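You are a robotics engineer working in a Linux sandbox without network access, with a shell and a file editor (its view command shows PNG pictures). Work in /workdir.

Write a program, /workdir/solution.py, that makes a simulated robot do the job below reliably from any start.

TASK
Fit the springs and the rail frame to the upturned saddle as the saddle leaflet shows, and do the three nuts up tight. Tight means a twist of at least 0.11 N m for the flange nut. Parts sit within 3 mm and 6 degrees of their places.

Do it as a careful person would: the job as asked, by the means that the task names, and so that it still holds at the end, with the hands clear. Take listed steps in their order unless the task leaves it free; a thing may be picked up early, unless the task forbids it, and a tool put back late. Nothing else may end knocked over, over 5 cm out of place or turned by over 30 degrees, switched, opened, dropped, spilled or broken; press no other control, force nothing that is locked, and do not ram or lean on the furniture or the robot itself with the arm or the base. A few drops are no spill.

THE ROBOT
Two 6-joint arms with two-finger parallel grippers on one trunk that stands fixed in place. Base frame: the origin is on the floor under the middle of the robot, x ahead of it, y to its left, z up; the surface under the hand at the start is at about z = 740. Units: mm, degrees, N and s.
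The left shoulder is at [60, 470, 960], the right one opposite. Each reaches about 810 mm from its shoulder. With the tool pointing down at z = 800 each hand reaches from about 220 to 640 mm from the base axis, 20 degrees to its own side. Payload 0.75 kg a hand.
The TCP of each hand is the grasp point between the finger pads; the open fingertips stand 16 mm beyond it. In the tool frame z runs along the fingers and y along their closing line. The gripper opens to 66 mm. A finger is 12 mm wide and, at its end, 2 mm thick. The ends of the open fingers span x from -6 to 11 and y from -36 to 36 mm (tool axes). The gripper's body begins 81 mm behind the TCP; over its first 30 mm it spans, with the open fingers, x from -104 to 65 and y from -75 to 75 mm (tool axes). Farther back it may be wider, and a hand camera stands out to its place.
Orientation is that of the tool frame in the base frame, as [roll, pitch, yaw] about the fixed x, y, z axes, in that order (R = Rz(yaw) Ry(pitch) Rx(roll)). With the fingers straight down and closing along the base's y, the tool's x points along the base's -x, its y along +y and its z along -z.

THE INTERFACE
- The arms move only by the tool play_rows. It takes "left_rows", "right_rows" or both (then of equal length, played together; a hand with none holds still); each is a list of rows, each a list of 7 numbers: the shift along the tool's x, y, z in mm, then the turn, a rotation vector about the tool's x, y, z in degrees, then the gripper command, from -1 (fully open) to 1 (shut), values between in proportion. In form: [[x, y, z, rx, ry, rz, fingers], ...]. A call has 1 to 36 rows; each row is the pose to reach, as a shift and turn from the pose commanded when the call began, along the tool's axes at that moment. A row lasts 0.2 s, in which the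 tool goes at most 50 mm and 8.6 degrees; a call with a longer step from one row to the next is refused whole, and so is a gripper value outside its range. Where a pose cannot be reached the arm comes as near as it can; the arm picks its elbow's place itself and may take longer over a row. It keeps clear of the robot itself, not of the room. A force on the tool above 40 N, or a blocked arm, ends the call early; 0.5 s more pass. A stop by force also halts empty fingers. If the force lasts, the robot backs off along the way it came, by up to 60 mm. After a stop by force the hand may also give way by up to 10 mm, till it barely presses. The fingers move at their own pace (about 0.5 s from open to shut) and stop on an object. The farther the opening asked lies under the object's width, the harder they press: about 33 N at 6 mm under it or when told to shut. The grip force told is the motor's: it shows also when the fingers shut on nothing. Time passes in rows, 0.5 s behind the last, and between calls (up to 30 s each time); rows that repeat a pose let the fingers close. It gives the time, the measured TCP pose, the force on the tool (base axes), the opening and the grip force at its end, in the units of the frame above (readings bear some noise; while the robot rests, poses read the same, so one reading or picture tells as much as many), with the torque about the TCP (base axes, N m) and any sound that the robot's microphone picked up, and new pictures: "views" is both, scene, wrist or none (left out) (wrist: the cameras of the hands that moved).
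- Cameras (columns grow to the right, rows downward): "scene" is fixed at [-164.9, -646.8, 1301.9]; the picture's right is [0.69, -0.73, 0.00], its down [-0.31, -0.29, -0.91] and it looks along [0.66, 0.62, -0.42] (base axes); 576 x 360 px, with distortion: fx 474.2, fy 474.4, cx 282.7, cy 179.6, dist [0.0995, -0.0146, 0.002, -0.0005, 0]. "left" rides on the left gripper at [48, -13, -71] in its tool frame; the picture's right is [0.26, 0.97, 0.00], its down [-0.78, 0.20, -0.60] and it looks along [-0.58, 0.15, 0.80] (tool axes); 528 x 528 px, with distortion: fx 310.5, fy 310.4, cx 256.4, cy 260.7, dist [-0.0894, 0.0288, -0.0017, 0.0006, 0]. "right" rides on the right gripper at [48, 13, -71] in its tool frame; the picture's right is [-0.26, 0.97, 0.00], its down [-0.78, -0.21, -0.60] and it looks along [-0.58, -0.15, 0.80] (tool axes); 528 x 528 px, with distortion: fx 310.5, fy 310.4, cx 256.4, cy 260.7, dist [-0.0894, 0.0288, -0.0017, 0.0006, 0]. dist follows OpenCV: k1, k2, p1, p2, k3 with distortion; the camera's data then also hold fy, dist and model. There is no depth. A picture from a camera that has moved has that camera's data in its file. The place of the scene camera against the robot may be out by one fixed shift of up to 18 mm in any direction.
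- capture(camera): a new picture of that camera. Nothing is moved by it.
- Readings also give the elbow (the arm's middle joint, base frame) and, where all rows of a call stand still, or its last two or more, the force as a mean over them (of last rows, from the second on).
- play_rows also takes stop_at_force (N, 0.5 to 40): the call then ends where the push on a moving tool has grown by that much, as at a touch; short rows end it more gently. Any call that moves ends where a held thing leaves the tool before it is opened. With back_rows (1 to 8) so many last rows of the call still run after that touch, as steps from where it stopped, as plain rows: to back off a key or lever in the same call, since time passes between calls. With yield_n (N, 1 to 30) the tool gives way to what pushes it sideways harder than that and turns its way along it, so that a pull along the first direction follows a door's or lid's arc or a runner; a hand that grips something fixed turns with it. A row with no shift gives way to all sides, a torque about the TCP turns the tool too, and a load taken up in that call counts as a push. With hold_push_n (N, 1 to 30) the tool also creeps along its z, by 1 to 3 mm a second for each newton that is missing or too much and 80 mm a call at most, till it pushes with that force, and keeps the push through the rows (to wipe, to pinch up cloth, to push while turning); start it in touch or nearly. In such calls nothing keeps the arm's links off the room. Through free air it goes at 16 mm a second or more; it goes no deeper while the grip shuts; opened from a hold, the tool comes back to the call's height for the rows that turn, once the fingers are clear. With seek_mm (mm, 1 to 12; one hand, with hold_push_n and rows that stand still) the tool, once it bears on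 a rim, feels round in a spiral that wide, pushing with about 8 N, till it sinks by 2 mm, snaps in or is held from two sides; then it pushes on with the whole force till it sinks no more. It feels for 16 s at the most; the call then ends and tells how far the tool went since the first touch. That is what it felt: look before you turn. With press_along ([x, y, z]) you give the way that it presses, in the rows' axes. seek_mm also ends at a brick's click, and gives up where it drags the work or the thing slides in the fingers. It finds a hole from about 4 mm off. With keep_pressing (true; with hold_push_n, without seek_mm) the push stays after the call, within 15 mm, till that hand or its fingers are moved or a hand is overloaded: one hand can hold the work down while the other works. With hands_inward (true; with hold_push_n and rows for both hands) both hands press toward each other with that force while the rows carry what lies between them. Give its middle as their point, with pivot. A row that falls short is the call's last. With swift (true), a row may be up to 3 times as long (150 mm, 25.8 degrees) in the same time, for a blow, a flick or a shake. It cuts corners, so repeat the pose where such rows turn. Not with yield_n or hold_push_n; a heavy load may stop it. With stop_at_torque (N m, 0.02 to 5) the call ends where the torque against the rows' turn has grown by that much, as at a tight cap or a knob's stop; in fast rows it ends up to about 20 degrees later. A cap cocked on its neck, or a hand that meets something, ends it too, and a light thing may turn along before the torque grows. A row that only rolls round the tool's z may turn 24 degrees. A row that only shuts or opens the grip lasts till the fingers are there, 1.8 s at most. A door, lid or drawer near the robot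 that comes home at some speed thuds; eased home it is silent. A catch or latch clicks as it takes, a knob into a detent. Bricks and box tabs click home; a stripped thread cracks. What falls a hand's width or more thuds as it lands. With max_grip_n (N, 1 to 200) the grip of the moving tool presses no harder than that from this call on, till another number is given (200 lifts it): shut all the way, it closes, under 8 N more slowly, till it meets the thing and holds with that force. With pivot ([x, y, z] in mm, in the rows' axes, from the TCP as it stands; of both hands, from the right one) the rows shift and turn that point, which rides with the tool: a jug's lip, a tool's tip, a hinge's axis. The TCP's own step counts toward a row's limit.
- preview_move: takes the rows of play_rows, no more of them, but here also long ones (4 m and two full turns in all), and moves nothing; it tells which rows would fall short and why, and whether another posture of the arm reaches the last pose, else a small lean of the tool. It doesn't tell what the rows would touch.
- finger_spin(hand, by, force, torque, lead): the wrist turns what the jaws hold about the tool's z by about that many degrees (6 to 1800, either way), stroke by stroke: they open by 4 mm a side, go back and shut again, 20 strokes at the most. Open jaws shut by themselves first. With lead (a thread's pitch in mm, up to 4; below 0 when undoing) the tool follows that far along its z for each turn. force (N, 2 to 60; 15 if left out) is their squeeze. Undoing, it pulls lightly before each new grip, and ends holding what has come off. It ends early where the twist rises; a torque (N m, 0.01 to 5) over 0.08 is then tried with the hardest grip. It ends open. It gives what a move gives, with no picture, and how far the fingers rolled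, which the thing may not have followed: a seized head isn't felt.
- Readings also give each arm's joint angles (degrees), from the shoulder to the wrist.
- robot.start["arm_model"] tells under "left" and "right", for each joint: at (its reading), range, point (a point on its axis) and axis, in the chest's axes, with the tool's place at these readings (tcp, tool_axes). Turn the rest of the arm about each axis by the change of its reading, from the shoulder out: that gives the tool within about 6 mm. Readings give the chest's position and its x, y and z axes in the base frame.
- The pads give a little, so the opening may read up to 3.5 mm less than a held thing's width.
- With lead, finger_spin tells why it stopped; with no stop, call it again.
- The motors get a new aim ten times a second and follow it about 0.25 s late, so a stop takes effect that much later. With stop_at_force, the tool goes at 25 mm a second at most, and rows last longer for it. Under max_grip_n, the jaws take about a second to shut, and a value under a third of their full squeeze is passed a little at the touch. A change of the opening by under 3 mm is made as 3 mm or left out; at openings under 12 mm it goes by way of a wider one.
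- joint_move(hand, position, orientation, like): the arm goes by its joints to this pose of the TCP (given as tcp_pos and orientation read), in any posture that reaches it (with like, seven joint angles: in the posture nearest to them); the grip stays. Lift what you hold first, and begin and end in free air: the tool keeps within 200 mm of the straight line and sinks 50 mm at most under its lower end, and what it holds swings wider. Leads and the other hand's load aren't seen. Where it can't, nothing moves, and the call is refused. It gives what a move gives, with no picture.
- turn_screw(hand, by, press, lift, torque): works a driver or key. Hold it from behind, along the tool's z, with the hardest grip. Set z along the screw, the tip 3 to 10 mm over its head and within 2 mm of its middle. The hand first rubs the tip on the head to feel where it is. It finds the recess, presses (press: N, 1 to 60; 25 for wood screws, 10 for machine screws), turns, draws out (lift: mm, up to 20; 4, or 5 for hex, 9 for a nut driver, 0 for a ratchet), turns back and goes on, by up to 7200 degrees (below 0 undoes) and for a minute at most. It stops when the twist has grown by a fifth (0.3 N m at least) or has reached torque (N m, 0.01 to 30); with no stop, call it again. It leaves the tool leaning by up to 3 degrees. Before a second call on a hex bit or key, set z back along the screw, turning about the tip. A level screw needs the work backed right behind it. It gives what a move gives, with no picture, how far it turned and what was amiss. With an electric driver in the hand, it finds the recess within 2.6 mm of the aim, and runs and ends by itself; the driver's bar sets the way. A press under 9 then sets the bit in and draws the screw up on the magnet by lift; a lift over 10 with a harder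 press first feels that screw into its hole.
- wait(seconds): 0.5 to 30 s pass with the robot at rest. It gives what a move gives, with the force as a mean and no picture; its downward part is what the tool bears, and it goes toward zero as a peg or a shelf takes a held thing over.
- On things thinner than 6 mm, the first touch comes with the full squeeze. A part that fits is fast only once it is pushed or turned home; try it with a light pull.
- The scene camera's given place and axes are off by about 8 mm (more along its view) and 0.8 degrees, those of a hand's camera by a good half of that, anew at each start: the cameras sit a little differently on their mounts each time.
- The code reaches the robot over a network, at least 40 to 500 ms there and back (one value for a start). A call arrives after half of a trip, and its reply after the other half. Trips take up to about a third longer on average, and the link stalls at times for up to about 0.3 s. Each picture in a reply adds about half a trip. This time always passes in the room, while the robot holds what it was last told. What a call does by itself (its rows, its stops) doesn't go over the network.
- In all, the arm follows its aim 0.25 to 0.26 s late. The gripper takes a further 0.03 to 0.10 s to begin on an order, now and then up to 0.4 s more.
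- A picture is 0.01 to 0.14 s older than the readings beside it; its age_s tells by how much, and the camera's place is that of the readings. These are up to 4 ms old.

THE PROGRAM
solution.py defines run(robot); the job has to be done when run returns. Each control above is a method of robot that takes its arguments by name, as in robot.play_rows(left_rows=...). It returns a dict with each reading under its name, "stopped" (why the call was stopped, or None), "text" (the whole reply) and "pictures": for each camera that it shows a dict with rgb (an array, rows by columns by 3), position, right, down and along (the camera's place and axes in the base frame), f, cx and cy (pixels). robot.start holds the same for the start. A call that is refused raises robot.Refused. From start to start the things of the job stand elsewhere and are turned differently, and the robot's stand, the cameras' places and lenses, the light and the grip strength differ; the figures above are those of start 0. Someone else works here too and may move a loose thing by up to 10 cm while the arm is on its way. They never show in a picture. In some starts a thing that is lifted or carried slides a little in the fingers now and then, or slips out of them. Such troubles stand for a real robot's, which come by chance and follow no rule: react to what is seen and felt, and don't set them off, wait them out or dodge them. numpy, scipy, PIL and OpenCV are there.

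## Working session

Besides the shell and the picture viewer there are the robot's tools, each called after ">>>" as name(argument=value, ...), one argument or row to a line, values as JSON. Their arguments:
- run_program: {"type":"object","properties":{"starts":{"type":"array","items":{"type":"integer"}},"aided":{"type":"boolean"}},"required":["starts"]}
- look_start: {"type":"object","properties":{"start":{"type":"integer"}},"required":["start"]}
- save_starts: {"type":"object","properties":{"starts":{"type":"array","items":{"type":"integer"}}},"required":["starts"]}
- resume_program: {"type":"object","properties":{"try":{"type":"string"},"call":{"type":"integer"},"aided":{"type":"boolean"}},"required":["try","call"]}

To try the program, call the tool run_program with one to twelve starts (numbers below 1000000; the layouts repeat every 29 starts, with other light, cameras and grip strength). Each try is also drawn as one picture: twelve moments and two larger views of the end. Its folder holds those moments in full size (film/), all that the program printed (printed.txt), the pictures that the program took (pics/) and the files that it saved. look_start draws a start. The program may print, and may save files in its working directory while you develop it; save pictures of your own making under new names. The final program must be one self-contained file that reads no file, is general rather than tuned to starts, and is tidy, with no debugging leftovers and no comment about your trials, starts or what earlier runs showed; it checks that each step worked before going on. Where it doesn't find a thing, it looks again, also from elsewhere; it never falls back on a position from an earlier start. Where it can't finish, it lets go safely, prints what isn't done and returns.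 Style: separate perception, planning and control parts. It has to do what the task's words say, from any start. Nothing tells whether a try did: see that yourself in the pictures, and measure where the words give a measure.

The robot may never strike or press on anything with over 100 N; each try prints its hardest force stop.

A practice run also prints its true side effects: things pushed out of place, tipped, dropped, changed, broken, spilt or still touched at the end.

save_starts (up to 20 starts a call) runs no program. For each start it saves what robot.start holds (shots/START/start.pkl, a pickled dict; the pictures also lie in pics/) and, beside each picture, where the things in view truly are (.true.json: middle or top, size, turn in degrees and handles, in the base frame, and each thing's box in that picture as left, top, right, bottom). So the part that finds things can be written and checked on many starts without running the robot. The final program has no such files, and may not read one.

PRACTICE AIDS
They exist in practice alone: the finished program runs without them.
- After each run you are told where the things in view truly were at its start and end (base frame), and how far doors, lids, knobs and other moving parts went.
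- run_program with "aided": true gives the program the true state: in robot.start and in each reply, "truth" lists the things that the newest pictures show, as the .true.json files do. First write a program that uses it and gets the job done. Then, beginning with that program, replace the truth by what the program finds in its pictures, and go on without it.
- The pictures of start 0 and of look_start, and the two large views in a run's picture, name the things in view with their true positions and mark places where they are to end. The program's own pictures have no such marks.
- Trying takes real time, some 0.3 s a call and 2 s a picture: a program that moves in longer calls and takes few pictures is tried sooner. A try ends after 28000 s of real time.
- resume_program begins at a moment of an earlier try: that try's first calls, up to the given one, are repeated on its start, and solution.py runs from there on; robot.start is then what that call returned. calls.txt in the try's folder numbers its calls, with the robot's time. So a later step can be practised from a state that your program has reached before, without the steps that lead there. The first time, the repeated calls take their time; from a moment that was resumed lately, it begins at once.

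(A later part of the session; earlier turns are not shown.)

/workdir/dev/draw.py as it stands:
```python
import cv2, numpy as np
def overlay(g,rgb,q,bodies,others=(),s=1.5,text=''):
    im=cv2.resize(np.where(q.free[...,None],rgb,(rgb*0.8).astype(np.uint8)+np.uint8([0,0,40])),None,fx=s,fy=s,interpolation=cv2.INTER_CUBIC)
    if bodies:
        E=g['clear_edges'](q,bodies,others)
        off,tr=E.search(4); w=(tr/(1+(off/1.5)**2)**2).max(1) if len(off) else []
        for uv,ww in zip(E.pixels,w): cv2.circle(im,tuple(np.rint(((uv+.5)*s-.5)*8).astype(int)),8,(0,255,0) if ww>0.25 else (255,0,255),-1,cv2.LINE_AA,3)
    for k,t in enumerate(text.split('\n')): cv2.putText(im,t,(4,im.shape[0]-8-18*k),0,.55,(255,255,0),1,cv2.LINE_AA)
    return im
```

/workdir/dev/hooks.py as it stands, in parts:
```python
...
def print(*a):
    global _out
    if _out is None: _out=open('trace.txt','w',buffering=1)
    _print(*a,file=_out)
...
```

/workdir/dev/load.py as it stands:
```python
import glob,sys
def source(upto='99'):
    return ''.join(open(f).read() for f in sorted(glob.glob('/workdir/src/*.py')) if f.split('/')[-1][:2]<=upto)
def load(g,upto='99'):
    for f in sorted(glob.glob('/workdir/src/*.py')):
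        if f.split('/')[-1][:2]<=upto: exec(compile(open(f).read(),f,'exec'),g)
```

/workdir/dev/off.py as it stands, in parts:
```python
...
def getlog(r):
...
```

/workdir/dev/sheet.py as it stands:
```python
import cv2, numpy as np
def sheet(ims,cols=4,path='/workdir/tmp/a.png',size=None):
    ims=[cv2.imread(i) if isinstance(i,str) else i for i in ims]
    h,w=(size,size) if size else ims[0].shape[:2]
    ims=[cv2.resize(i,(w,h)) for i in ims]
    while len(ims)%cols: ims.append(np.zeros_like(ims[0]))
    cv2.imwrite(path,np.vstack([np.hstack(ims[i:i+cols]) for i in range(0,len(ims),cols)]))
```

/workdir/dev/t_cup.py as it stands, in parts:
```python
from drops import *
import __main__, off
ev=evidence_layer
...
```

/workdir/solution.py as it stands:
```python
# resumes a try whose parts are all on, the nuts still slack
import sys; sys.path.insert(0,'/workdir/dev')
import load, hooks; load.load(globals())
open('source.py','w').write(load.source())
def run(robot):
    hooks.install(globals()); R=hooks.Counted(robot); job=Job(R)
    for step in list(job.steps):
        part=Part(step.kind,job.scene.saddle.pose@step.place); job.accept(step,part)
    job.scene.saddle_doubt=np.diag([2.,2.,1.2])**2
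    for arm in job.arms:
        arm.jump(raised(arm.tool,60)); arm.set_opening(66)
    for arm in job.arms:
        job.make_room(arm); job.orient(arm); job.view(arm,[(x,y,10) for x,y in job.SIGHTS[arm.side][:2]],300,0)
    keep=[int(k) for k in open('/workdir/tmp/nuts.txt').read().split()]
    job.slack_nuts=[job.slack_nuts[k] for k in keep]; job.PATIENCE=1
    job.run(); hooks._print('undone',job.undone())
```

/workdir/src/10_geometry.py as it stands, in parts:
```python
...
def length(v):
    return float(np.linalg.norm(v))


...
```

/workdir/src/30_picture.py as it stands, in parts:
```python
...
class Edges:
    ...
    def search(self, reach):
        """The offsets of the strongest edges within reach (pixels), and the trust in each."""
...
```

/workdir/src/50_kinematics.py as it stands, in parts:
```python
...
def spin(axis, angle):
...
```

```bash
cd /workdir; cp old/src_035/*.py src/; cp old/solution_035.py solution.py; diff -r src old/src_035 && echo same; cat dev/travel.py; ls runs | sed 's/_start.*//' | uniq -c | tail -20; ls runs/035_start260
```

```text
same
from off import *
import re
for d in sorted(sum([glob.glob(f'/workdir/runs/{a}_start*') for a in sys.argv[1:]],[])):
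    r=d.split('/')[-1].replace('start',''); tr=open(d+'/trace.txt').read()
    if 'STROKES' not in tr: continue
    seq={-1:[],0:[],1:[]}; sad=None
    for e in getlog(r):
        if e['kind']!='call': continue
        T=e['reply'].get('truth') or []
        for t in T:
            if t['name']=='saddle top': sad=t
        for t in T:
            if sad and t['name']=='flange nut':
                c=spin(2,-(sad['yaw']+90))@(np.array(t['centre'])-np.array(sad['centre']))
                s=int(np.sign(round(c[0]/60)))
                if length(c[:2]-((60*s,76) if s else (0,-94.5)))<4: seq[s].append((e['call'],t['yaw']-sad['yaw'],c[2]))
    blocks=tr.split('STROKES')[1:]
    for s,b in zip((1,-1,0),blocks):
        c0=int(re.search(r' c(\d+) ',b).group(1)); pre=[x for x in seq[s] if x[0]<=c0+1]
        if not pre: continue
        y0=pre[-1][1]; ends=[int(x) for x in re.findall(r'turn_on c(\d+)',b)]
        stops=[int(x) for x in re.findall(r' c(\d+) .*STOPPED',b)]
        if not stops: continue
        trav=[round((y0-x[1]+180-60)%360-180+60) for x in seq[s] if x[0]>stops[0]]
        trav=[v for i,v in enumerate(trav) if not i or v!=trav[i-1]]
        last=b.split('TIGHTEN')[-1]
        tw=[float(x) for x in re.findall(r'turn_on.*? tw (-?[0-9.]+)',last)]
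        gf=re.findall(r'set_opening 0 .* gf (\S+)',b)
        print(r,s,b.split()[0][0],'p',b.split()[2],'gf',gf[-1] if gf else '-','z0 %.1f z %.1f'%(pre[-1][2],seq[s][-1][2]),'travel',trav,'tw',tw[-7:])
      1 019
      6 020
      1 021
      8 022
     12 023
     12 024
     12 025
      2 026
     12 027
      8 028
     12 029
      6 030
      6 031
      6 032
     12 033
     12 034
     12 035
      1 036
      1 037
      1 038
calls.txt
film
film.png
pics
printed.txt
solution.py
```

```bash
cd /workdir; cd dev; for r in $(ls ../runs/*/trace.txt | sed 's#../runs/##; s/_start.*//' | sort -u | tail -12); do python3 travel.py $r 2>/dev/null | cut -c1-260; done | tail -70
```

```text
029_175 -1 r p 0 gf 32.8 z0 54.0 z 46.0 travel [87, 88, 90, 91] tw [0.26, 0.29]
029_175 0 r p 0 gf 32.8 z0 24.0 z 16.0 travel [10, 9, 10, 12, 14, 17, 19] tw [-0.03, 0.12, 0.17, 0.2, 0.22, 0.24, 0.31]
029_176 1 r p 27 gf 31.8 z0 54.0 z 46.0 travel [90, 91, 94, 96, 99, 102, 105, 107, 110, 113, 116, 118, 120, 121, 122, 123, 122, 123, 122, 123, 122, 123] tw [0.14, 0.22, 0.22, 0.24, 0.2, 0.22, 0.17]
029_176 -1 r p 0 gf 32.0 z0 54.0 z 46.0 travel [51, 52, 55, 57, 60, 63, 66, 69, 72, 75, 78, 81, 84, 87, 90, 92, 95, 98, 101, 104, 103] tw [0.14, 0.16, 0.18, 0.22, 0.22, 0.23, 0.28]
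029_176 0 r p 0 gf 32.4 z0 24.0 z 16.0 travel [-4, -5, -6, -4, -2, 1] tw [-0.04, 0.02, 0.17, 0.18, 0.24, 0.29]
029_178 1 r p 27 gf 32.9 z0 54.0 z 46.0 travel [29, 31, 33, 36, 39, 42, 45, 48, 51, 54, 57, 60, 63, 66, 69, 72, 75, 77, 80, 83, 108, 109, 110, 112, 115, 118, 117, 118, 117, 118, 117] tw [0.13, 0.17, 0.26, 0.24, 0.27]
029_178 -1 r p 0 gf 33.5 z0 54.0 z 46.0 travel [51, 52, 54, 57, 60, 63, 66, 69, 71, 74, 77, 80, 83, 85, 88, 91, 92] tw [0.2, 0.22, 0.2, 0.2, 0.21, 0.24, 0.26]
029_178 0 r p 0 gf 32.9 z0 24.0 z 16.0 travel [1, 3] tw [0.24, 0.26]
029_179 1 l p 15 gf 30.7 z0 54.0 z 46.0 travel [47, 48, 50, 52, 56, 57, 60, 63, 66, 69, 72, 74, 77, 80, 82, 86, 88, 91, 94, 95, 94] tw [0.19, 0.14, 0.21, 0.2, 0.19, 0.26, 0.26]
029_179 -1 l p 0 gf 29.8 z0 54.0 z 46.0 travel [81, 83, 86, 89, 92, 95, 97, 101, 103, 106, 109, 110, 109, 110, 109, 110, 109] tw [0.21, 0.25, 0.2, 0.28, 0.2, 0.25, 0.26]
029_179 0 r p 18 gf 29.9 z0 24.0 z 16.0 travel [-4, -3, 0, 3, 4, 6] tw [0.14, 0.15, 0.16, 0.26, 0.24]
029_180 1 r p 30 gf 33.0 z0 54.0 z 46.0 travel [86, 87, 89, 92, 95, 98, 100, 104, 106, 109, 112, 115, 117, 120, 123, 125, 128, 131, 133, 136, 137, 138, 139, 138, 139, 138] tw [0.22, 0.35]
029_180 -1 r p 3 gf 33.0 z0 54.0 z 46.0 travel [111, 113, 116, 119, 122, 125, 128, 131, 133, 137, 139, 142, 145, 148, 151, 153, 154] tw [0.2, 0.19, 0.2, 0.2, 0.21, 0.28, 0.26]
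029_180 0 r p 0 gf 33.2 z0 24.0 z 16.0 travel [-1, -2, -3, -2, -1, 1] tw [0.04, 0.17, 0.21, 0.32]
029_181 1 l p 24 gf 22.1 z0 54.0 z 46.0 travel [81, 82, 83, 84, 85, 86, 87, 88, 90, 91, 92, 93, 94, 93, 94, 93, 94, 93, 94, 93, 94] tw [0.12, 0.2, 0.3, 0.12]
029_181 -1 l p 0 gf 22.4 z0 54.0 z 46.0 travel [97, 98, 100, 103, 105, 107] tw [0.19, 0.21, 0.21, 0.26, 0.28]
029_181 0 r p 6 gf 21.6 z0 24.0 z 16.0 travel [0, 1, 2, 4, 5] tw [0.16, 0.23, 0.22, 0.21, 0.17]
029_184 1 l p 12 gf 33.1 z0 54.0 z 46.0 travel [77, 79, 82, 85, 88, 90, 93, 96, 99, 102, 104, 107, 106, 107, 106, 107] tw [0.22, 0.23, 0.25, 0.24, 0.22, 0.27, 0.3]
029_184 -1 l p 0 gf 33.4 z0 54.0 z 46.0 travel [56, 58, 61, 64, 67, 70, 73, 76, 79, 81, 85, 87, 90, 93, 96, 99, 102, 105, 107, 110, 111, 115, 114, 115, 117, 120] tw [0.21, 0.25, 0.28]
029_184 0 r p 0 gf 33.5 z0 24.0 z 16.0 travel [4, 6, 8] tw [0.18, 0.24, 0.32]
029_186 1 l p 15 gf 23.9 z0 54.0 z 46.0 travel [104, 105, 107, 108, 109, 108, 109, 108, 109] tw [0.14, 0.22, 0.22, 0.19, 0.23]
029_186 -1 l p 0 gf 24.0 z0 54.0 z 46.0 travel [77, 78, 81, 83, 86, 87] tw [0.25, 0.17, 0.26, 0.24]
029_186 0 r p 0 gf 23.7 z0 24.0 z 16.0 travel [-3, -1, 1, 3, 5] tw [0.14, 0.16, 0.22, 0.25, 0.26]
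029_190 1 r p 0 gf 33.1 z0 54.0 z 46.0 travel [219, 221, 223, 226, 229, 231, 234, 237, -120, -117, -115, -112, -110, -107, -104, -101, -99, -96, -93, -92, -93, -92, -93] tw [0.23, 0.18, 0.21, 0.23, 0.22, 0.24, 0.28]
029_190 -1 r p 0 gf 33.0 z0 54.0 z 46.0 travel [17, 19, 22, 25, 28, 30, 34, 36, 39, 42, 45, 48, 51, 54, 57, 59, 63, 65, 68, 71, 90, 91, 94, 96, 99, 101, 102, 101, 102, 101, 102] tw [0.17, 0.19, 0.21, 0.22, 0.31]
029_190 0 r p 0 gf 33.2 z0 24.0 z 16.0 travel [2, 3, 6] tw [0.24, 0.29]
029_191 1 l p 9 gf 23.2 z0 54.0 z 46.0 travel [103, 104, 106, 107, 108, 107, 108, 107, 108] tw [0.25, 0.24, 0.22, 0.24]
029_191 -1 l p 0 gf 23.5 z0 54.0 z 46.0 travel [123, 124, 127, 130, 132, 135, 138, 141] tw [0.13, 0.2, 0.28, 0.18, 0.24, 0.26, 0.25]
029_191 0 r p 0 gf 23.0 z0 24.0 z 16.0 travel [26, 27, 28] tw [0.26, 0.3]
029_196 1 r p 30 gf 22.5 z0 54.0 z 46.0 travel [83, 84, 85, 86, 87, 88, 89, 90, 92, 93, 94, 95, 96, 97, 96, 97, 98, 99, 100, 101, 102, 103, 102, 103, 102, 103, 102, 103, 102] tw [0.14, 0.17, 0.21]
029_196 -1 r p 3 gf 21.9 z0 54.0 z 46.0 travel [106, 107, 109, 112, 115] tw [0.23, 0.23, 0.26, 0.25]
029_196 0 r p 0 gf 21.5 z0 24.0 z 16.0 travel [49, 50, 52, 53, 54, 55] tw [0.22, 0.24, 0.2, 0.24, 0.2]
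033_215 1 l p 15 gf 33.3 z0 54.0 z 46.0 travel [99, 100, 103, 102, 103, 102, 103] tw [0.27, 0.26]
033_215 -1 l p 0 gf 33.1 z0 54.0 z 46.0 travel [92, 94, 97, 100, 103, 105, 108, 109, 108, 109, 108, 109] tw [0.24, 0.19, 0.21, 0.2, 0.22, 0.32]
033_215 0 r p 0 gf 33.0 z0 24.0 z 16.0 travel [5, 6, 7] tw [0.03, 0.14, 0.22, 0.3]
033_219 1 r p 0 gf 32.9 z0 54.0 z 46.0 travel [31, 33, 36, 39, 41, 45, 47, 50, 53, 56, 59, 62, 64, 68, 70, 73, 76, 79, 82, 85, 91, 92, 95, 97] tw [0.24, 0.25, 0.25]
033_219 -1 r p 0 gf 33.1 z0 54.0 z 46.0 travel [112, 113, 115] tw [0.22, 0.31]
033_219 0 r p 0 gf 33.2 z0 24.0 z 16.0 travel [-4, -5, -4, -2, 1, 3, 5] tw [0.03, 0.19, 0.22, 0.15, 0.3, 0.28]
033_220 1 l p 9 gf 27.0 z0 54.0 z 46.0 travel [106, 105, 106, 107, 109, 112] tw [0.07, 0.18, 0.19, 0.3, 0.24]
033_220 -1 l p 0 gf 27.2 z0 54.0 z 46.0 travel [84, 86, 89] tw [0.22, 0.29]
033_220 0 r p 0 gf 27.0 z0 24.0 z 16.0 travel [2, 3, 5] tw [0.13, 0.24, 0.28]
033_221 1 r p 0 gf 26.5 z0 54.0 z 46.0 travel [15, 16, 19, 22, 25, 27, 30, 33, 36, 39, 42, 45, 48, 51, 53, 56, 59, 62, 64, 67, 74, 75, 77, 80, 83, 85, 88, 87, 88, 87, 88, 87, 88, 87, 88] tw [0.09, 0.23, 0.24, 0.22, 0.23, 0.25, 0.26]
033_221 -1 r p 0 gf 27.1 z0 54.0 z 46.0 travel [34, 36, 39, 41, 45, 47, 50, 53, 56, 59, 61, 64, 67, 70, 73, 76, 78, 81, 84, 87, 90, 92, 94, 95, 94] tw [0.2, 0.25, 0.27]
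033_221 0 r p 0 gf 27.4 z0 24.0 z 16.0 travel [3, 4, 6, 7] tw [0.25, 0.24, 0.24, 0.24]
033_225 1 r p 30 gf 32.7 z0 54.0 z 46.0 travel [47, 48, 49, 52, 54, 57, 60, 63, 65, 69, 72, 74, 77, 80, 83, 86, 88, 92, 95, 96, 97, 99, 102, 104, 107, 110, 113, 116, 118, 120, 123, 125, 126, 125, 126] tw [0.25, 0.19, 0.23, 0.24, 0.2, 0.22, 0.22]
033_225 -1 r p 3 gf 33.0 z0 54.0 z 46.0 travel [86, 88, 91, 94, 97, 100, 103, 106] tw [0.18, 0.16, 0.21, 0.21, 0.25, 0.22, 0.28]
033_225 0 r p 0 gf 33.4 z0 24.0 z 16.0 travel [4, 6, 8] tw [0.21, 0.25, 0.3]
033_226 1 r p 15 gf 30.1 z0 54.0 z 46.0 travel [94, 97, 99, 102, 105, 107, 110, 113, 112, 113, 112] tw [0.21, 0.2, 0.23, 0.23, 0.26, 0.24, 0.28]
033_226 -1 r p 0 gf 30.3 z0 54.0 z 46.0 travel [38, 40, 43, 46, 48, 51, 54, 57, 60, 63, 65, 68, 71, 74, 77, 79, 82, 85] tw [0.14, 0.17, 0.19, 0.21, 0.18, 0.28, 0.24]
033_226 0 r p 0 gf 30.3 z0 24.0 z 16.0 travel [3, 5] tw [0.24, 0.29]
033_227 1 l p 12 gf 21.2 z0 54.0 z 46.0 travel [93, 94, 97, 99, 102, 103, 104, 103, 104, 103, 104, 103, 104] tw [0.18, 0.19, 0.21, 0.19, 0.23, 0.19, 0.19]
033_227 -1 l p 0 gf 20.8 z0 54.0 z 46.0 travel [52, 51, 53, 55, 58, 61, 64, 66, 69, 72, 75, 78, 80, 81, 80, 81, 80, 81] tw [0.17, 0.13, 0.2, 0.2, 0.16, 0.24, 0.26]
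033_227 0 r p 0 gf 21.1 z0 24.0 z 16.0 travel [12, 13, 14, 16, 18] tw [-0.0, -0.02, 0.06, 0.12, 0.23, 0.24, 0.3]
033_228 1 r p 15 gf 33.0 z0 54.0 z 46.0 travel [91, 93, 95, 98, 101, 104, 106, 109, 112, 115, 119, 122, 124, 127, 129, 132, 135, 134, 135, 134, 135, 134] tw [0.13, 0.14, 0.16, 0.23, 0.22, 0.23, 0.34]
033_228 -1 r p 0 gf 33.2 z0 54.0 z 46.0 travel [64, 66, 69, 72, 74, 77, 80, 83, 85, 86, 85, 86] tw [0.19, 0.27, 0.21, 0.24, 0.23, 0.21, 0.29]
033_228 0 r p 0 gf 32.9 z0 24.0 z 16.0 travel [7, 6, 7, 8] tw [0.15, 0.2, 0.36]
033_230 1 r p 3 gf 32.7 z0 54.0 z 46.0 travel [122, 124, 127, 130, 133, 136, 139, 142, 144, 145, 144] tw [0.24, 0.21, 0.23, 0.17, 0.24, 0.26, 0.26]
033_230 -1 r p 0 gf 33.1 z0 54.0 z 46.0 travel [47, 49, 51, 54, 57, 59, 62, 65, 68, 71, 74] tw [0.21, 0.22, 0.27, 0.16, 0.26, 0.23, 0.27]
033_230 0 r p 0 gf 32.9 z0 24.0 z 16.0 travel [1, 3, 5] tw [0.12, 0.19, 0.29, 0.34]
033_231 1 r p 27 gf 33.1 z0 54.0 z 46.0 travel [116, 118, 120, 123, 126, 127, 126, 127, 126] tw [0.18, 0.17, 0.23, 0.27, 0.26]
033_231 -1 r p 0 gf 33.5 z0 54.0 z 46.0 travel [54, 53, 54, 57, 60, 63, 66, 68, 71, 74, 77, 78] tw [0.19, 0.17, 0.2, 0.24, 0.24, 0.25, 0.26]
033_231 0 r p 0 gf 32.8 z0 24.0 z 16.0 travel [-3, -1, 1, 3] tw [0.15, 0.27, 0.26]
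033_235 1 l p 0 gf 29.9 z0 54.0 z 46.0 travel [100, 102, 104, 103] tw [0.12, 0.25, 0.3]
033_235 -1 l p 0 gf 30.0 z0 54.0 z 46.0 travel [52, 54, 56, 59, 62, 65, 68, 70, 73, 74, 73, 74, 73, 74, 73] tw [0.22, 0.21, 0.25, 0.19, 0.22, 0.28, 0.26]
033_235 0 r p 9 gf 29.6 z0 24.0 z 16.0 travel [12, 14, 17, 19, 22, 24] tw [0.15, 0.2, 0.21, 0.27, 0.26]
033_239 1 l p 24 gf 29.5 z0 54.0 z 46.0 travel [93, 92, 93, 95, 94, 95] tw [0.11, 0.2, 0.31]
033_239 -1 l p 0 gf 29.2 z0 54.0 z 46.0 travel [82, 84, 86, 89, 90, 89, 90, 89] tw [0.22, 0.22, 0.26, 0.25]
033_239 0 r p 9 gf 28.6 z0 24.0 z 16.0 travel [14, 16, 19, 21] tw [0.19, 0.24, 0.29]
037_260 1 r p 27 gf 22.2 z0 54.0 z 46.0 travel [85, 86, 88, 91, 94, 96, 99, 100, 99, 100, 101, 102, 103, 104, 105, 106, 107, 109, 110, 111, 112, 111] tw [0.19, 0.21, 0.13, 0.15, 0.14, 0.09]
038_260 1 r p 30 gf 21.5 z0 54.0 z 46.0 travel [42, 43, 44, 47, 50, 52, 56, 58, 61, 63, 66, 68, 71, 74, 76, 78, 79, 80, 83, 84, 85, 86, 87, 88, 93, 94, 95, 96, 97, 98, 97, 98, 99, 100, 101, 102, 101, 102, 103, 104, 105, 106, 107, 108] tw [0.17, 0.13, 0.09, 0.1
```

```bash
cd /workdir; sed -n 290,345p src/70_planning.py; grep -n "def turn_on" -A22 src/*.py; grep -n "def twist" -B1 -A8 src/*.py; cat dev/off.py; cat dev/nuttest.py | tail -60
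```

```text
            cost, route = cheapest_route(scene, layers) if all(layers) else (np.inf, None)
            cost += 3 * part.seated + 6 * len(layers)
            if cost < best_cost:
                best_cost, best = cost, Move(*route[:2])
    return best


class Strokes:
    """The best way to turn a nut: an arm whose hand leans by `pitch` and swings clockwise from `first` to `last`."""

    DEPTH, SPARE, OPENING = 4.0, 12, 27.0       # the fingertips over the nut's foot; spare yaw at both ends

    def __init__(self, scene, arms, nut):
        self.cost, balls = np.inf, scene.obstacles(but=nut)
        foot = nut.pose[:3, 3] - (NUT_SEATS - NUT_SLIDES) * Z_AXIS
        beneath = np.linalg.norm(balls[:, :2] - foot[:2], axis=1) < 15
        for arm, pitch in itertools.product(arms, range(0, 40, 3)):
            yaws = outward(arm, foot) + np.arange(168, -169, -6)
            tools = np.array([pinch(foot + self.DEPTH * Z_AXIS, yaw, pitch) for yaw in yaws])
            costs = np.maximum(strain(arm, tools), strain(arm, raised(tools, 20)))
            for index in np.flatnonzero(np.isfinite(costs)):
                costs[index] += excess(6 - clearance(arm.hand, tools[index], (self.OPENING,), balls, beneath), 2)
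            for sweep in (60, 120, 180, 240, 300):
                windows = np.lib.stride_tricks.sliding_window_view(costs, (sweep + 2 * self.SPARE) // 6 + 1).max(1)
                cost = windows.min() + 240 / sweep + (pitch / 20) ** 2 + pitch * sweep / 1500
                if cost < self.cost:
                    self.cost, self.arm, self.pitch = cost, arm, pitch
                    self.first = yaws[windows.argmin()] - self.SPARE
                    self.last = self.first - sweep


class Skyline:
    """The height of whatever stands within a margin of each place."""

    CELL, LOW, SHAPE = 4.0, np.array([-420.0, -720.0]), (220, 360)

    def __init__(self, balls, margin, least=0.0):
        heights = np.full(self.SHAPE, least, np.float32)
        np.maximum.at(heights, self._cells(balls), balls[:, 2] + balls[:, 3])
        size = 2 * int((margin + 6) / self.CELL) + 1
        self.heights = cv2.dilate(heights, cv2.getStructuringElement(cv2.MORPH_ELLIPSE, (size, size))) + margin

    def _cells(self, points):
        return tuple(np.clip(np.rint((points[:, :2] - self.LOW) / self.CELL).astype(int), 0, np.array(self.SHAPE) - 1).T)

    def shortfall(self, points):
        return float((self.heights[self._cells(points)] - points[:, 2]).max())


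def hand_points(hand, opening):
    """Points all over the lower side of the hand."""
    def edges(corners):
        return np.concatenate([along(a, b, 14) for a, b in itertools.combinations(corners, 2)] + [corners])

    return np.concatenate([finger_points(edges(corners), opening) for corners in FINGER_CORNERS]
                          + [edges(corners) for corners in hand.pieces])
src/80_arm.py:196:    def turn_on(self, change):
src/80_arm.py-197-        """Moves the joints' aim on by a change, whatever holds them back."""
src/80_arm.py-198-        return self._play([self.aim + change] * 2)
src/80_arm.py-199-
src/80_arm.py-200-    def set_opening(self, opening):
src/80_arm.py-201-        self.grip = grip_for(opening)
src/80_arm.py-202-        self._play([self.aim])
src/80_arm.py-203-
src/80_arm.py-204-    # ---- seeing
src/80_arm.py-205-
src/80_arm.py-206-    def picture(self):
src/80_arm.py-207-        """The picture of the last reply, at the pose that the readings suggest."""
src/80_arm.py-208-        picture = Picture(self.reply["pictures"][self.side])
src/80_arm.py-209-        if self.opening > 60 and self.held is None and len(self.finger_views) < 6:
src/80_arm.py-210-            self.finger_views.append((copy.copy(picture), self.opening))
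src/80_arm.py-211-            self.mount = fit_mount(self.side, self.finger_views)
src/80_arm.py-212-        picture.pose = self.errors.camera(self.joints)
src/80_arm.py-213-        picture.free = free_of_fingers(picture, self.mount, self.opening)
src/80_arm.py-214-        return picture
src/80_arm.py-215-
src/80_arm.py-216-    def see(self):
src/80_arm.py-217-        """The picture of the last reply, placed by what it shows of the board."""
src/80_arm.py-218-        picture, errors = self.picture(), self.errors
src/10_geometry.py-70-
src/10_geometry.py:71:def twist_between(start, end):
src/10_geometry.py-72-    return np.r_[end[:3, 3] - start[:3, 3], rotvec_of(end[:3, :3] @ start[:3, :3].T)]
src/10_geometry.py-73-
src/10_geometry.py-74-
src/10_geometry.py-75-def shifted(matrix, shift):
src/10_geometry.py-76-    return pose(matrix[:3, 3] + shift, matrix[:3, :3])
src/10_geometry.py-77-
src/10_geometry.py-78-
src/10_geometry.py-79-def turned_about(matrix, point, rotvec):
--
src/80_arm.py-75-    @property
src/80_arm.py:76:    def twist(self):
src/80_arm.py-77-        """The torque against a clockwise turn of the hand, in N m."""
src/80_arm.py-78-        return -float(np.dot(self.reply[self.side + "_torque"], self.linkage.tool(self.joints)[:3, 2]))
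src/80_arm.py-79-
src/80_arm.py-80-    def tool_for(self, joints):
src/80_arm.py-81-        return self.errors.camera(joints) @ inverse(self.mount)
src/80_arm.py-82-
src/80_arm.py-83-    def joints_for(self, tool):
src/80_arm.py-84-        return self.errors.joints_for(tool @ self.mount)
import sys,time,pickle,json,glob; sys.path.insert(0,'/workdir/dev')
import load; load.load(globals(),'99')
from draw import overlay
from sheet import sheet
from hooks import f
np.set_printoptions(precision=2,suppress=True,linewidth=200)
KINDS={k.name:k for k in (LOWER_CUP,UPPER_CUP,LARGE_SPRING,NOSE_SPRING,FRAME,BRACE,NUT)}
def rundir(r): return sorted(glob.glob(f'/workdir/runs/{r}*'))[-1] if '_' not in r else '/workdir/runs/%s_start%s'%tuple(r.split('_'))
def getlog(r):
    d=rundir(r); fh=open(d+'/log.pkl','rb'); out=[]
    while True:
        try: out.append(pickle.load(fh))
        except Exception: break
    calls=[e['call'] for e in out if e['kind']=='call' and e['args'].get('views')]
    files=sorted(glob.glob(d+'/pics/*t.png'),key=lambda p:int(p.split('/')[-1].split('_')[0]))[-len(calls):]
    M=dict(zip(calls,files))
    for e in out: e['stem']=M.get(e['call'],'')[:-4]
    return out
def mkpic(e):
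    stem=e['stem']
    d=json.load(open(stem+'.json')); d['rgb']=np.ascontiguousarray(cv2.imread(stem+'.png')[...,::-1]); q=Picture(d); q.rgb=d['rgb']; q.pose=e['pose']; q.wood=e['wood']; q.n=e['call']; q.side=e['side']
    q.free=free_of_fingers(q,e['mount'],e['opening']); q.e=e; return q
def mkscene(e):
    S=Scene(); S.saddle.pose=e['saddle']
    for n,P,fitted in e['parts']:
        p=Part(KINDS[n],P); (S.fitted if fitted else S.loose).append(p)
        if fitted: p.place=inverse(S.saddle.pose)@P
    return S
def heldof(e): return [Part(KINDS[e['held']],e['pose']@inverse(e['mount'])@e['hold'])] if e['held'] else []
def pics(r,ns=None): return [mkpic(e) for e in getlog(r) if e['kind']=='see' and (ns is None or e['call'] in ns)]
def truth(k):
    T={}
    for fn in glob.glob(f'/workdir/shots/{k%29}/pics/*.true.json'):
        for t in json.load(open(fn))['things']: T[(t['name'],tuple(t['centre']))]=t
    B=[np.array(c) for n,c in T if n=='saddle board'][0]; B[2]=749
    return [(n,np.array(c)-B,t.get('yaw'),t.get('tilt')) for (n,c),t in T.items()]
def zoom(q,bodies,others,c,r,size=300,text=''):
    d=length(q.eye-c); u=q.project(np.array(c,float)); s=size/(2*310*r/d)
    M=np.array([[s,0,size/2-s*u[0]],[0,s,size/2-s*u[1]]]); im=cv2.warpAffine(q.rgb,M,(size,size),flags=cv2.INTER_CUBIC)
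    if bodies:
        E=clear_edges(q,bodies,others); off,tr=E.search(4)
        for k in range(len(off)):
            w=tr[k]/(1+(off[k]/1.5)**2)**2; p=M@np.r_[E.pixels[k],1]
            cv2.circle(im,tuple(np.rint(p*8).astype(int)),10,(0,255,0) if w.max()>.25 else (255,0,255),-1,cv2.LINE_AA,3)
            if tr[k,0]>0.3: cv2.line(im,tuple(np.rint(p*8).astype(int)),tuple(np.rint(M@np.r_[E.pixels[k]+off[k,0]*E.across[k],1]*8).astype(int)),(255,0,0),1,cv2.LINE_AA,3)
    cv2.putText(im,f'{q.n} d{d:.0f} {text}',(3,14),0,.45,(255,255,0),1,cv2.LINE_AA); return im
def tile(ims,cols,path='/workdir/tmp/a.png'):
    ims=list(ims); ims+=[np.zeros_like(ims[0])]*(-len(ims)%cols)
    cv2.imwrite(path,np.vstack([np.hstack(ims[k:k+cols]) for k in range(0,len(ims),cols)])[...,::-1])
# resumes a try whose parts are all on, the nuts still slack
import sys; sys.path.insert(0,'/workdir/dev')
import load, hooks; load.load(globals())
open('source.py','w').write(load.source())
def run(robot):
    hooks.install(globals()); R=hooks.Counted(robot); job=Job(R)
    for step in list(job.steps):
        part=Part(step.kind,job.scene.saddle.pose@step.place); job.accept(step,part)
    job.scene.saddle_doubt=np.diag([2.,2.,1.2])**2
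    for arm in job.arms:
        arm.jump(raised(arm.tool,60)); arm.set_opening(66)
    for arm in job.arms:
        job.make_room(arm); job.orient(arm); job.view(arm,[(x,y,10) for x,y in job.SIGHTS[arm.side][:2]],300,0)
    keep=[int(k) for k in open('/workdir/tmp/nuts.txt').read().split()]
    job.slack_nuts=[job.slack_nuts[k] for k in keep]; job.PATIENCE=1
    job.run(); hooks._print('undone',job.undone())
```

```bash
cd /workdir; cat > dev/curve.py <<'EOF'
from off import *
import re
import PIL.Image, PIL.ImageDraw
def curves(d):
    r=d.split('/')[-1].replace('start',''); tr=open(d+'/trace.txt').read()
    if 'STROKES' not in tr: return
    seq={-1:{},0:{},1:{}}; sad=None
    for e in getlog(r):
        if e['kind']!='call': continue
        T=e['reply'].get('truth') or []
        for t in T:
            if t['name']=='saddle top': sad=t
        for t in T:
            if sad and t['name']=='flange nut':
                c=spin(2,-(sad['yaw']+90))@(np.array(t['centre'])-np.array(sad['centre']))
                s=int(np.sign(round(c[0]/60)))
                if length(c[:2]-((60*s,76) if s else (0,-94.5)))<4: seq[s][e['call']]=(t['yaw']-sad['yaw'],c[2])
    for s,b in zip((1,-1,0),tr.split('STROKES')[1:]):
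        c0=int(re.search(r' c(\d+) ',b).group(1)); pre=[k for k in seq[s] if k<=c0+1]
        if not pre: continue
        y0=seq[s][pre[-1]][0]
        pts=[(int(c),float(t),float(o)) for c,t,o in re.findall(r'turn_on c(\d+).*? tw (-?[0-9.]+) op (\S+)',b)]
        gf=re.findall(r'set_opening 0 .* gf (\S+)',b)
        out=[(round((y0-seq[s][c][0]+120)%360-120),t,o) for c,t,o in pts if c in seq[s]]
        yield r,s,b.split()[0][0],int(b.split()[2]),float(gf[-1]) if gf else 0,y0,out
if __name__=='__main__':
    for d in sorted(sum([glob.glob(f'/workdir/runs/{a}_start*') for a in sys.argv[1:]],[])):
        for r,s,side,p,gf,y0,out in curves(d):
            if s and len(out)>9: print(r,s,side,'p',p,'gf',gf,'y0',round(y0),' '.join(f'{a}:{int(round(t*100))}'+('*' if o>13.5 else '') for a,t,o in out))
EOF
cd dev; python3 curve.py 029 033 | cut -c1-420
```

```text
029_175 1 r p 27 gf 32.8 y0 74 50:6 53:9 55:7 58:6 61:6 64:5 66:8 69:8 72:4 75:8 78:15 81:12 83:21 87:16 90:17 92:23 98:11* 101:10* 104:17* 107:19* 110:18* 113:26* 116:27*
029_176 1 r p 27 gf 31.8 y0 74 91:15 94:21 96:14 99:18 102:20 105:19 107:25 110:18 113:14 116:22 118:22 120:24 121:20* 122:22* 123:17*
029_176 -1 r p 0 gf 32.0 y0 32 55:14 57:10 60:14 63:16 66:16 69:14 72:14 75:16 78:14 81:18 84:16 87:14 90:16 92:18 95:22 98:22 101:23 104:28
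029_178 1 r p 27 gf 32.9 y0 74 31:2 33:3 36:7 39:8 42:7 45:6 48:14 51:5 54:8 57:6 60:11 63:11 66:6 69:12 72:7 75:9 77:13 80:21 83:16 109:13 110:17 112:26 115:24 118:27
029_178 -1 r p 0 gf 33.5 y0 29 52:15 54:12 57:20 60:20 63:20 66:16 69:13 71:16 74:20 77:22 80:20 83:20 85:21 88:24 91:26
029_179 1 l p 15 gf 30.7 y0 1 48:10 50:8 52:15 56:11 57:16 60:9 63:17 66:21 69:16 72:18 74:16 77:19 80:14 82:21 86:20 88:19 91:26 94:26
029_179 -1 l p 0 gf 29.8 y0 -14 83:21 86:16 89:18 92:21 95:25 97:20 101:28 103:20 106:25 109:26
029_180 1 r p 30 gf 33.0 y0 74 87:18 89:16 92:10 95:11 98:17 100:17 104:11 106:12 109:10 112:17 115:16 117:26 120:22 123:27 125:16 128:21 131:24 133:21 136:26 137:22 138:35
029_180 -1 r p 3 gf 33.0 y0 16 113:18 116:20 119:17 122:16 125:16 128:17 131:11 133:20 137:20 139:19 142:20 145:20 148:21 151:28 153:26
029_181 1 l p 24 gf 22.1 y0 0 82:15* 82:19* 83:18* 83:11* 84:9* 84:7* 84:7* 84:6* 84:3* 85:5 85:12 86:26* 87:15* 87:15* 88:12* 88:17* 90:11 91:20 91:22* 91:13* 92:19* 92:9* 92:10* 92:6* 92:6* 92:7* 92:3* 93:12 93:20* 94:30* 94:12*
029_184 1 l p 12 gf 33.1 y0 -45 77:13 79:24 82:22 85:17 88:18 90:22 93:23 96:25 99:24 102:22 104:27 107:30
029_184 -1 l p 0 gf 33.4 y0 31 58:10 61:8 64:16 67:16 70:15 73:17 76:10 79:17 81:17 85:16 87:22 90:10 93:21 96:21 99:20 102:19 105:20 107:23 110:20 115:21 117:25 120:28
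029_190 1 r p 0 gf 33.1 y0 15 221:12 223:17 226:19 229:17 231:16 234:19 237:23 -120:21 -117:22 -115:23 -112:23 -110:23 -107:18 -104:21 -101:23 -99:22 -96:24 -93:28
029_190 -1 r p 0 gf 33.0 y0 30 19:8 22:12 25:9 28:13 30:13 34:12 36:10 39:12 42:9 45:20 48:15 51:11 54:16 57:12 59:21 63:13 65:22 68:26 71:12 91:17 94:19 96:21 99:22 101:31
029_196 1 r p 30 gf 22.5 y0 75 84:12 84:18 85:13* 86:19* 87:13* 87:9* 88:7* 88:13* 88:5* 89:9* 89:9* 89:2* 89:-2* 92:8 93:28 94:12* 94:13* 95:11* 95:10* 96:11* 96:8* 96:10* 97:8* 97:2* 97:0* 97:11 97:18 98:14* 99:16* 99:11* 99:5* 100:10* 100:9* 100:4* 101:6* 101:3* 101:14 102:17 102:21*
033_219 1 r p 0 gf 32.9 y0 15 33:15 36:10 39:14 41:11 45:12 47:15 50:11 53:15 56:14 59:16 62:17 64:15 68:13 70:20 73:17 76:22 79:18 82:20 85:20 92:24 95:25 97:25
033_221 1 r p 0 gf 26.5 y0 14 16:14 19:16 22:12 25:17 27:16 30:15 33:17 36:16 39:16 42:16 45:17 48:13 51:18 53:21 56:20 59:22 62:19 64:19 67:21 74:9 75:23 77:24 80:22 83:23 85:25 88:26
033_221 -1 r p 0 gf 27.1 y0 30 36:16 39:15 41:13 45:10 47:12 50:12 53:16 56:12 59:15 61:13 64:12 67:14 70:13 73:17 76:15 78:26 81:20 84:22 87:18 90:20 92:25 94:27
033_225 1 r p 30 gf 32.7 y0 75 49:1 52:2 54:4 57:3 60:9 63:6 65:10 69:12 72:6 74:11 77:5 80:13 83:9 86:12 88:20 92:12 95:13 97:17 99:13 102:15 104:18 107:18 110:14 113:20 116:25 118:19 120:23 123:24 125:20* 125:22* 126:22*
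033_226 -1 r p 0 gf 30.3 y0 29 40:14 43:10 46:14 48:15 51:12 54:13 57:13 60:16 63:14 65:20 68:14 71:17 74:19 77:21 79:18 82:28 85:24
033_227 -1 l p 0 gf 20.8 y0 91 53:12 55:18 58:16 61:15 64:17 66:13 69:20 72:20 75:16 78:24 80:26
033_228 1 r p 15 gf 33.0 y0 76 93:8 95:10 98:9 101:14 104:14 106:14 109:11 112:20 115:19 119:13 122:14 124:16 127:23 129:22 132:23 135:34
033_230 -1 r p 0 gf 33.1 y0 31 49:12 51:22 54:21 57:21 59:22 62:27 65:16 68:26 71:23 74:27
```

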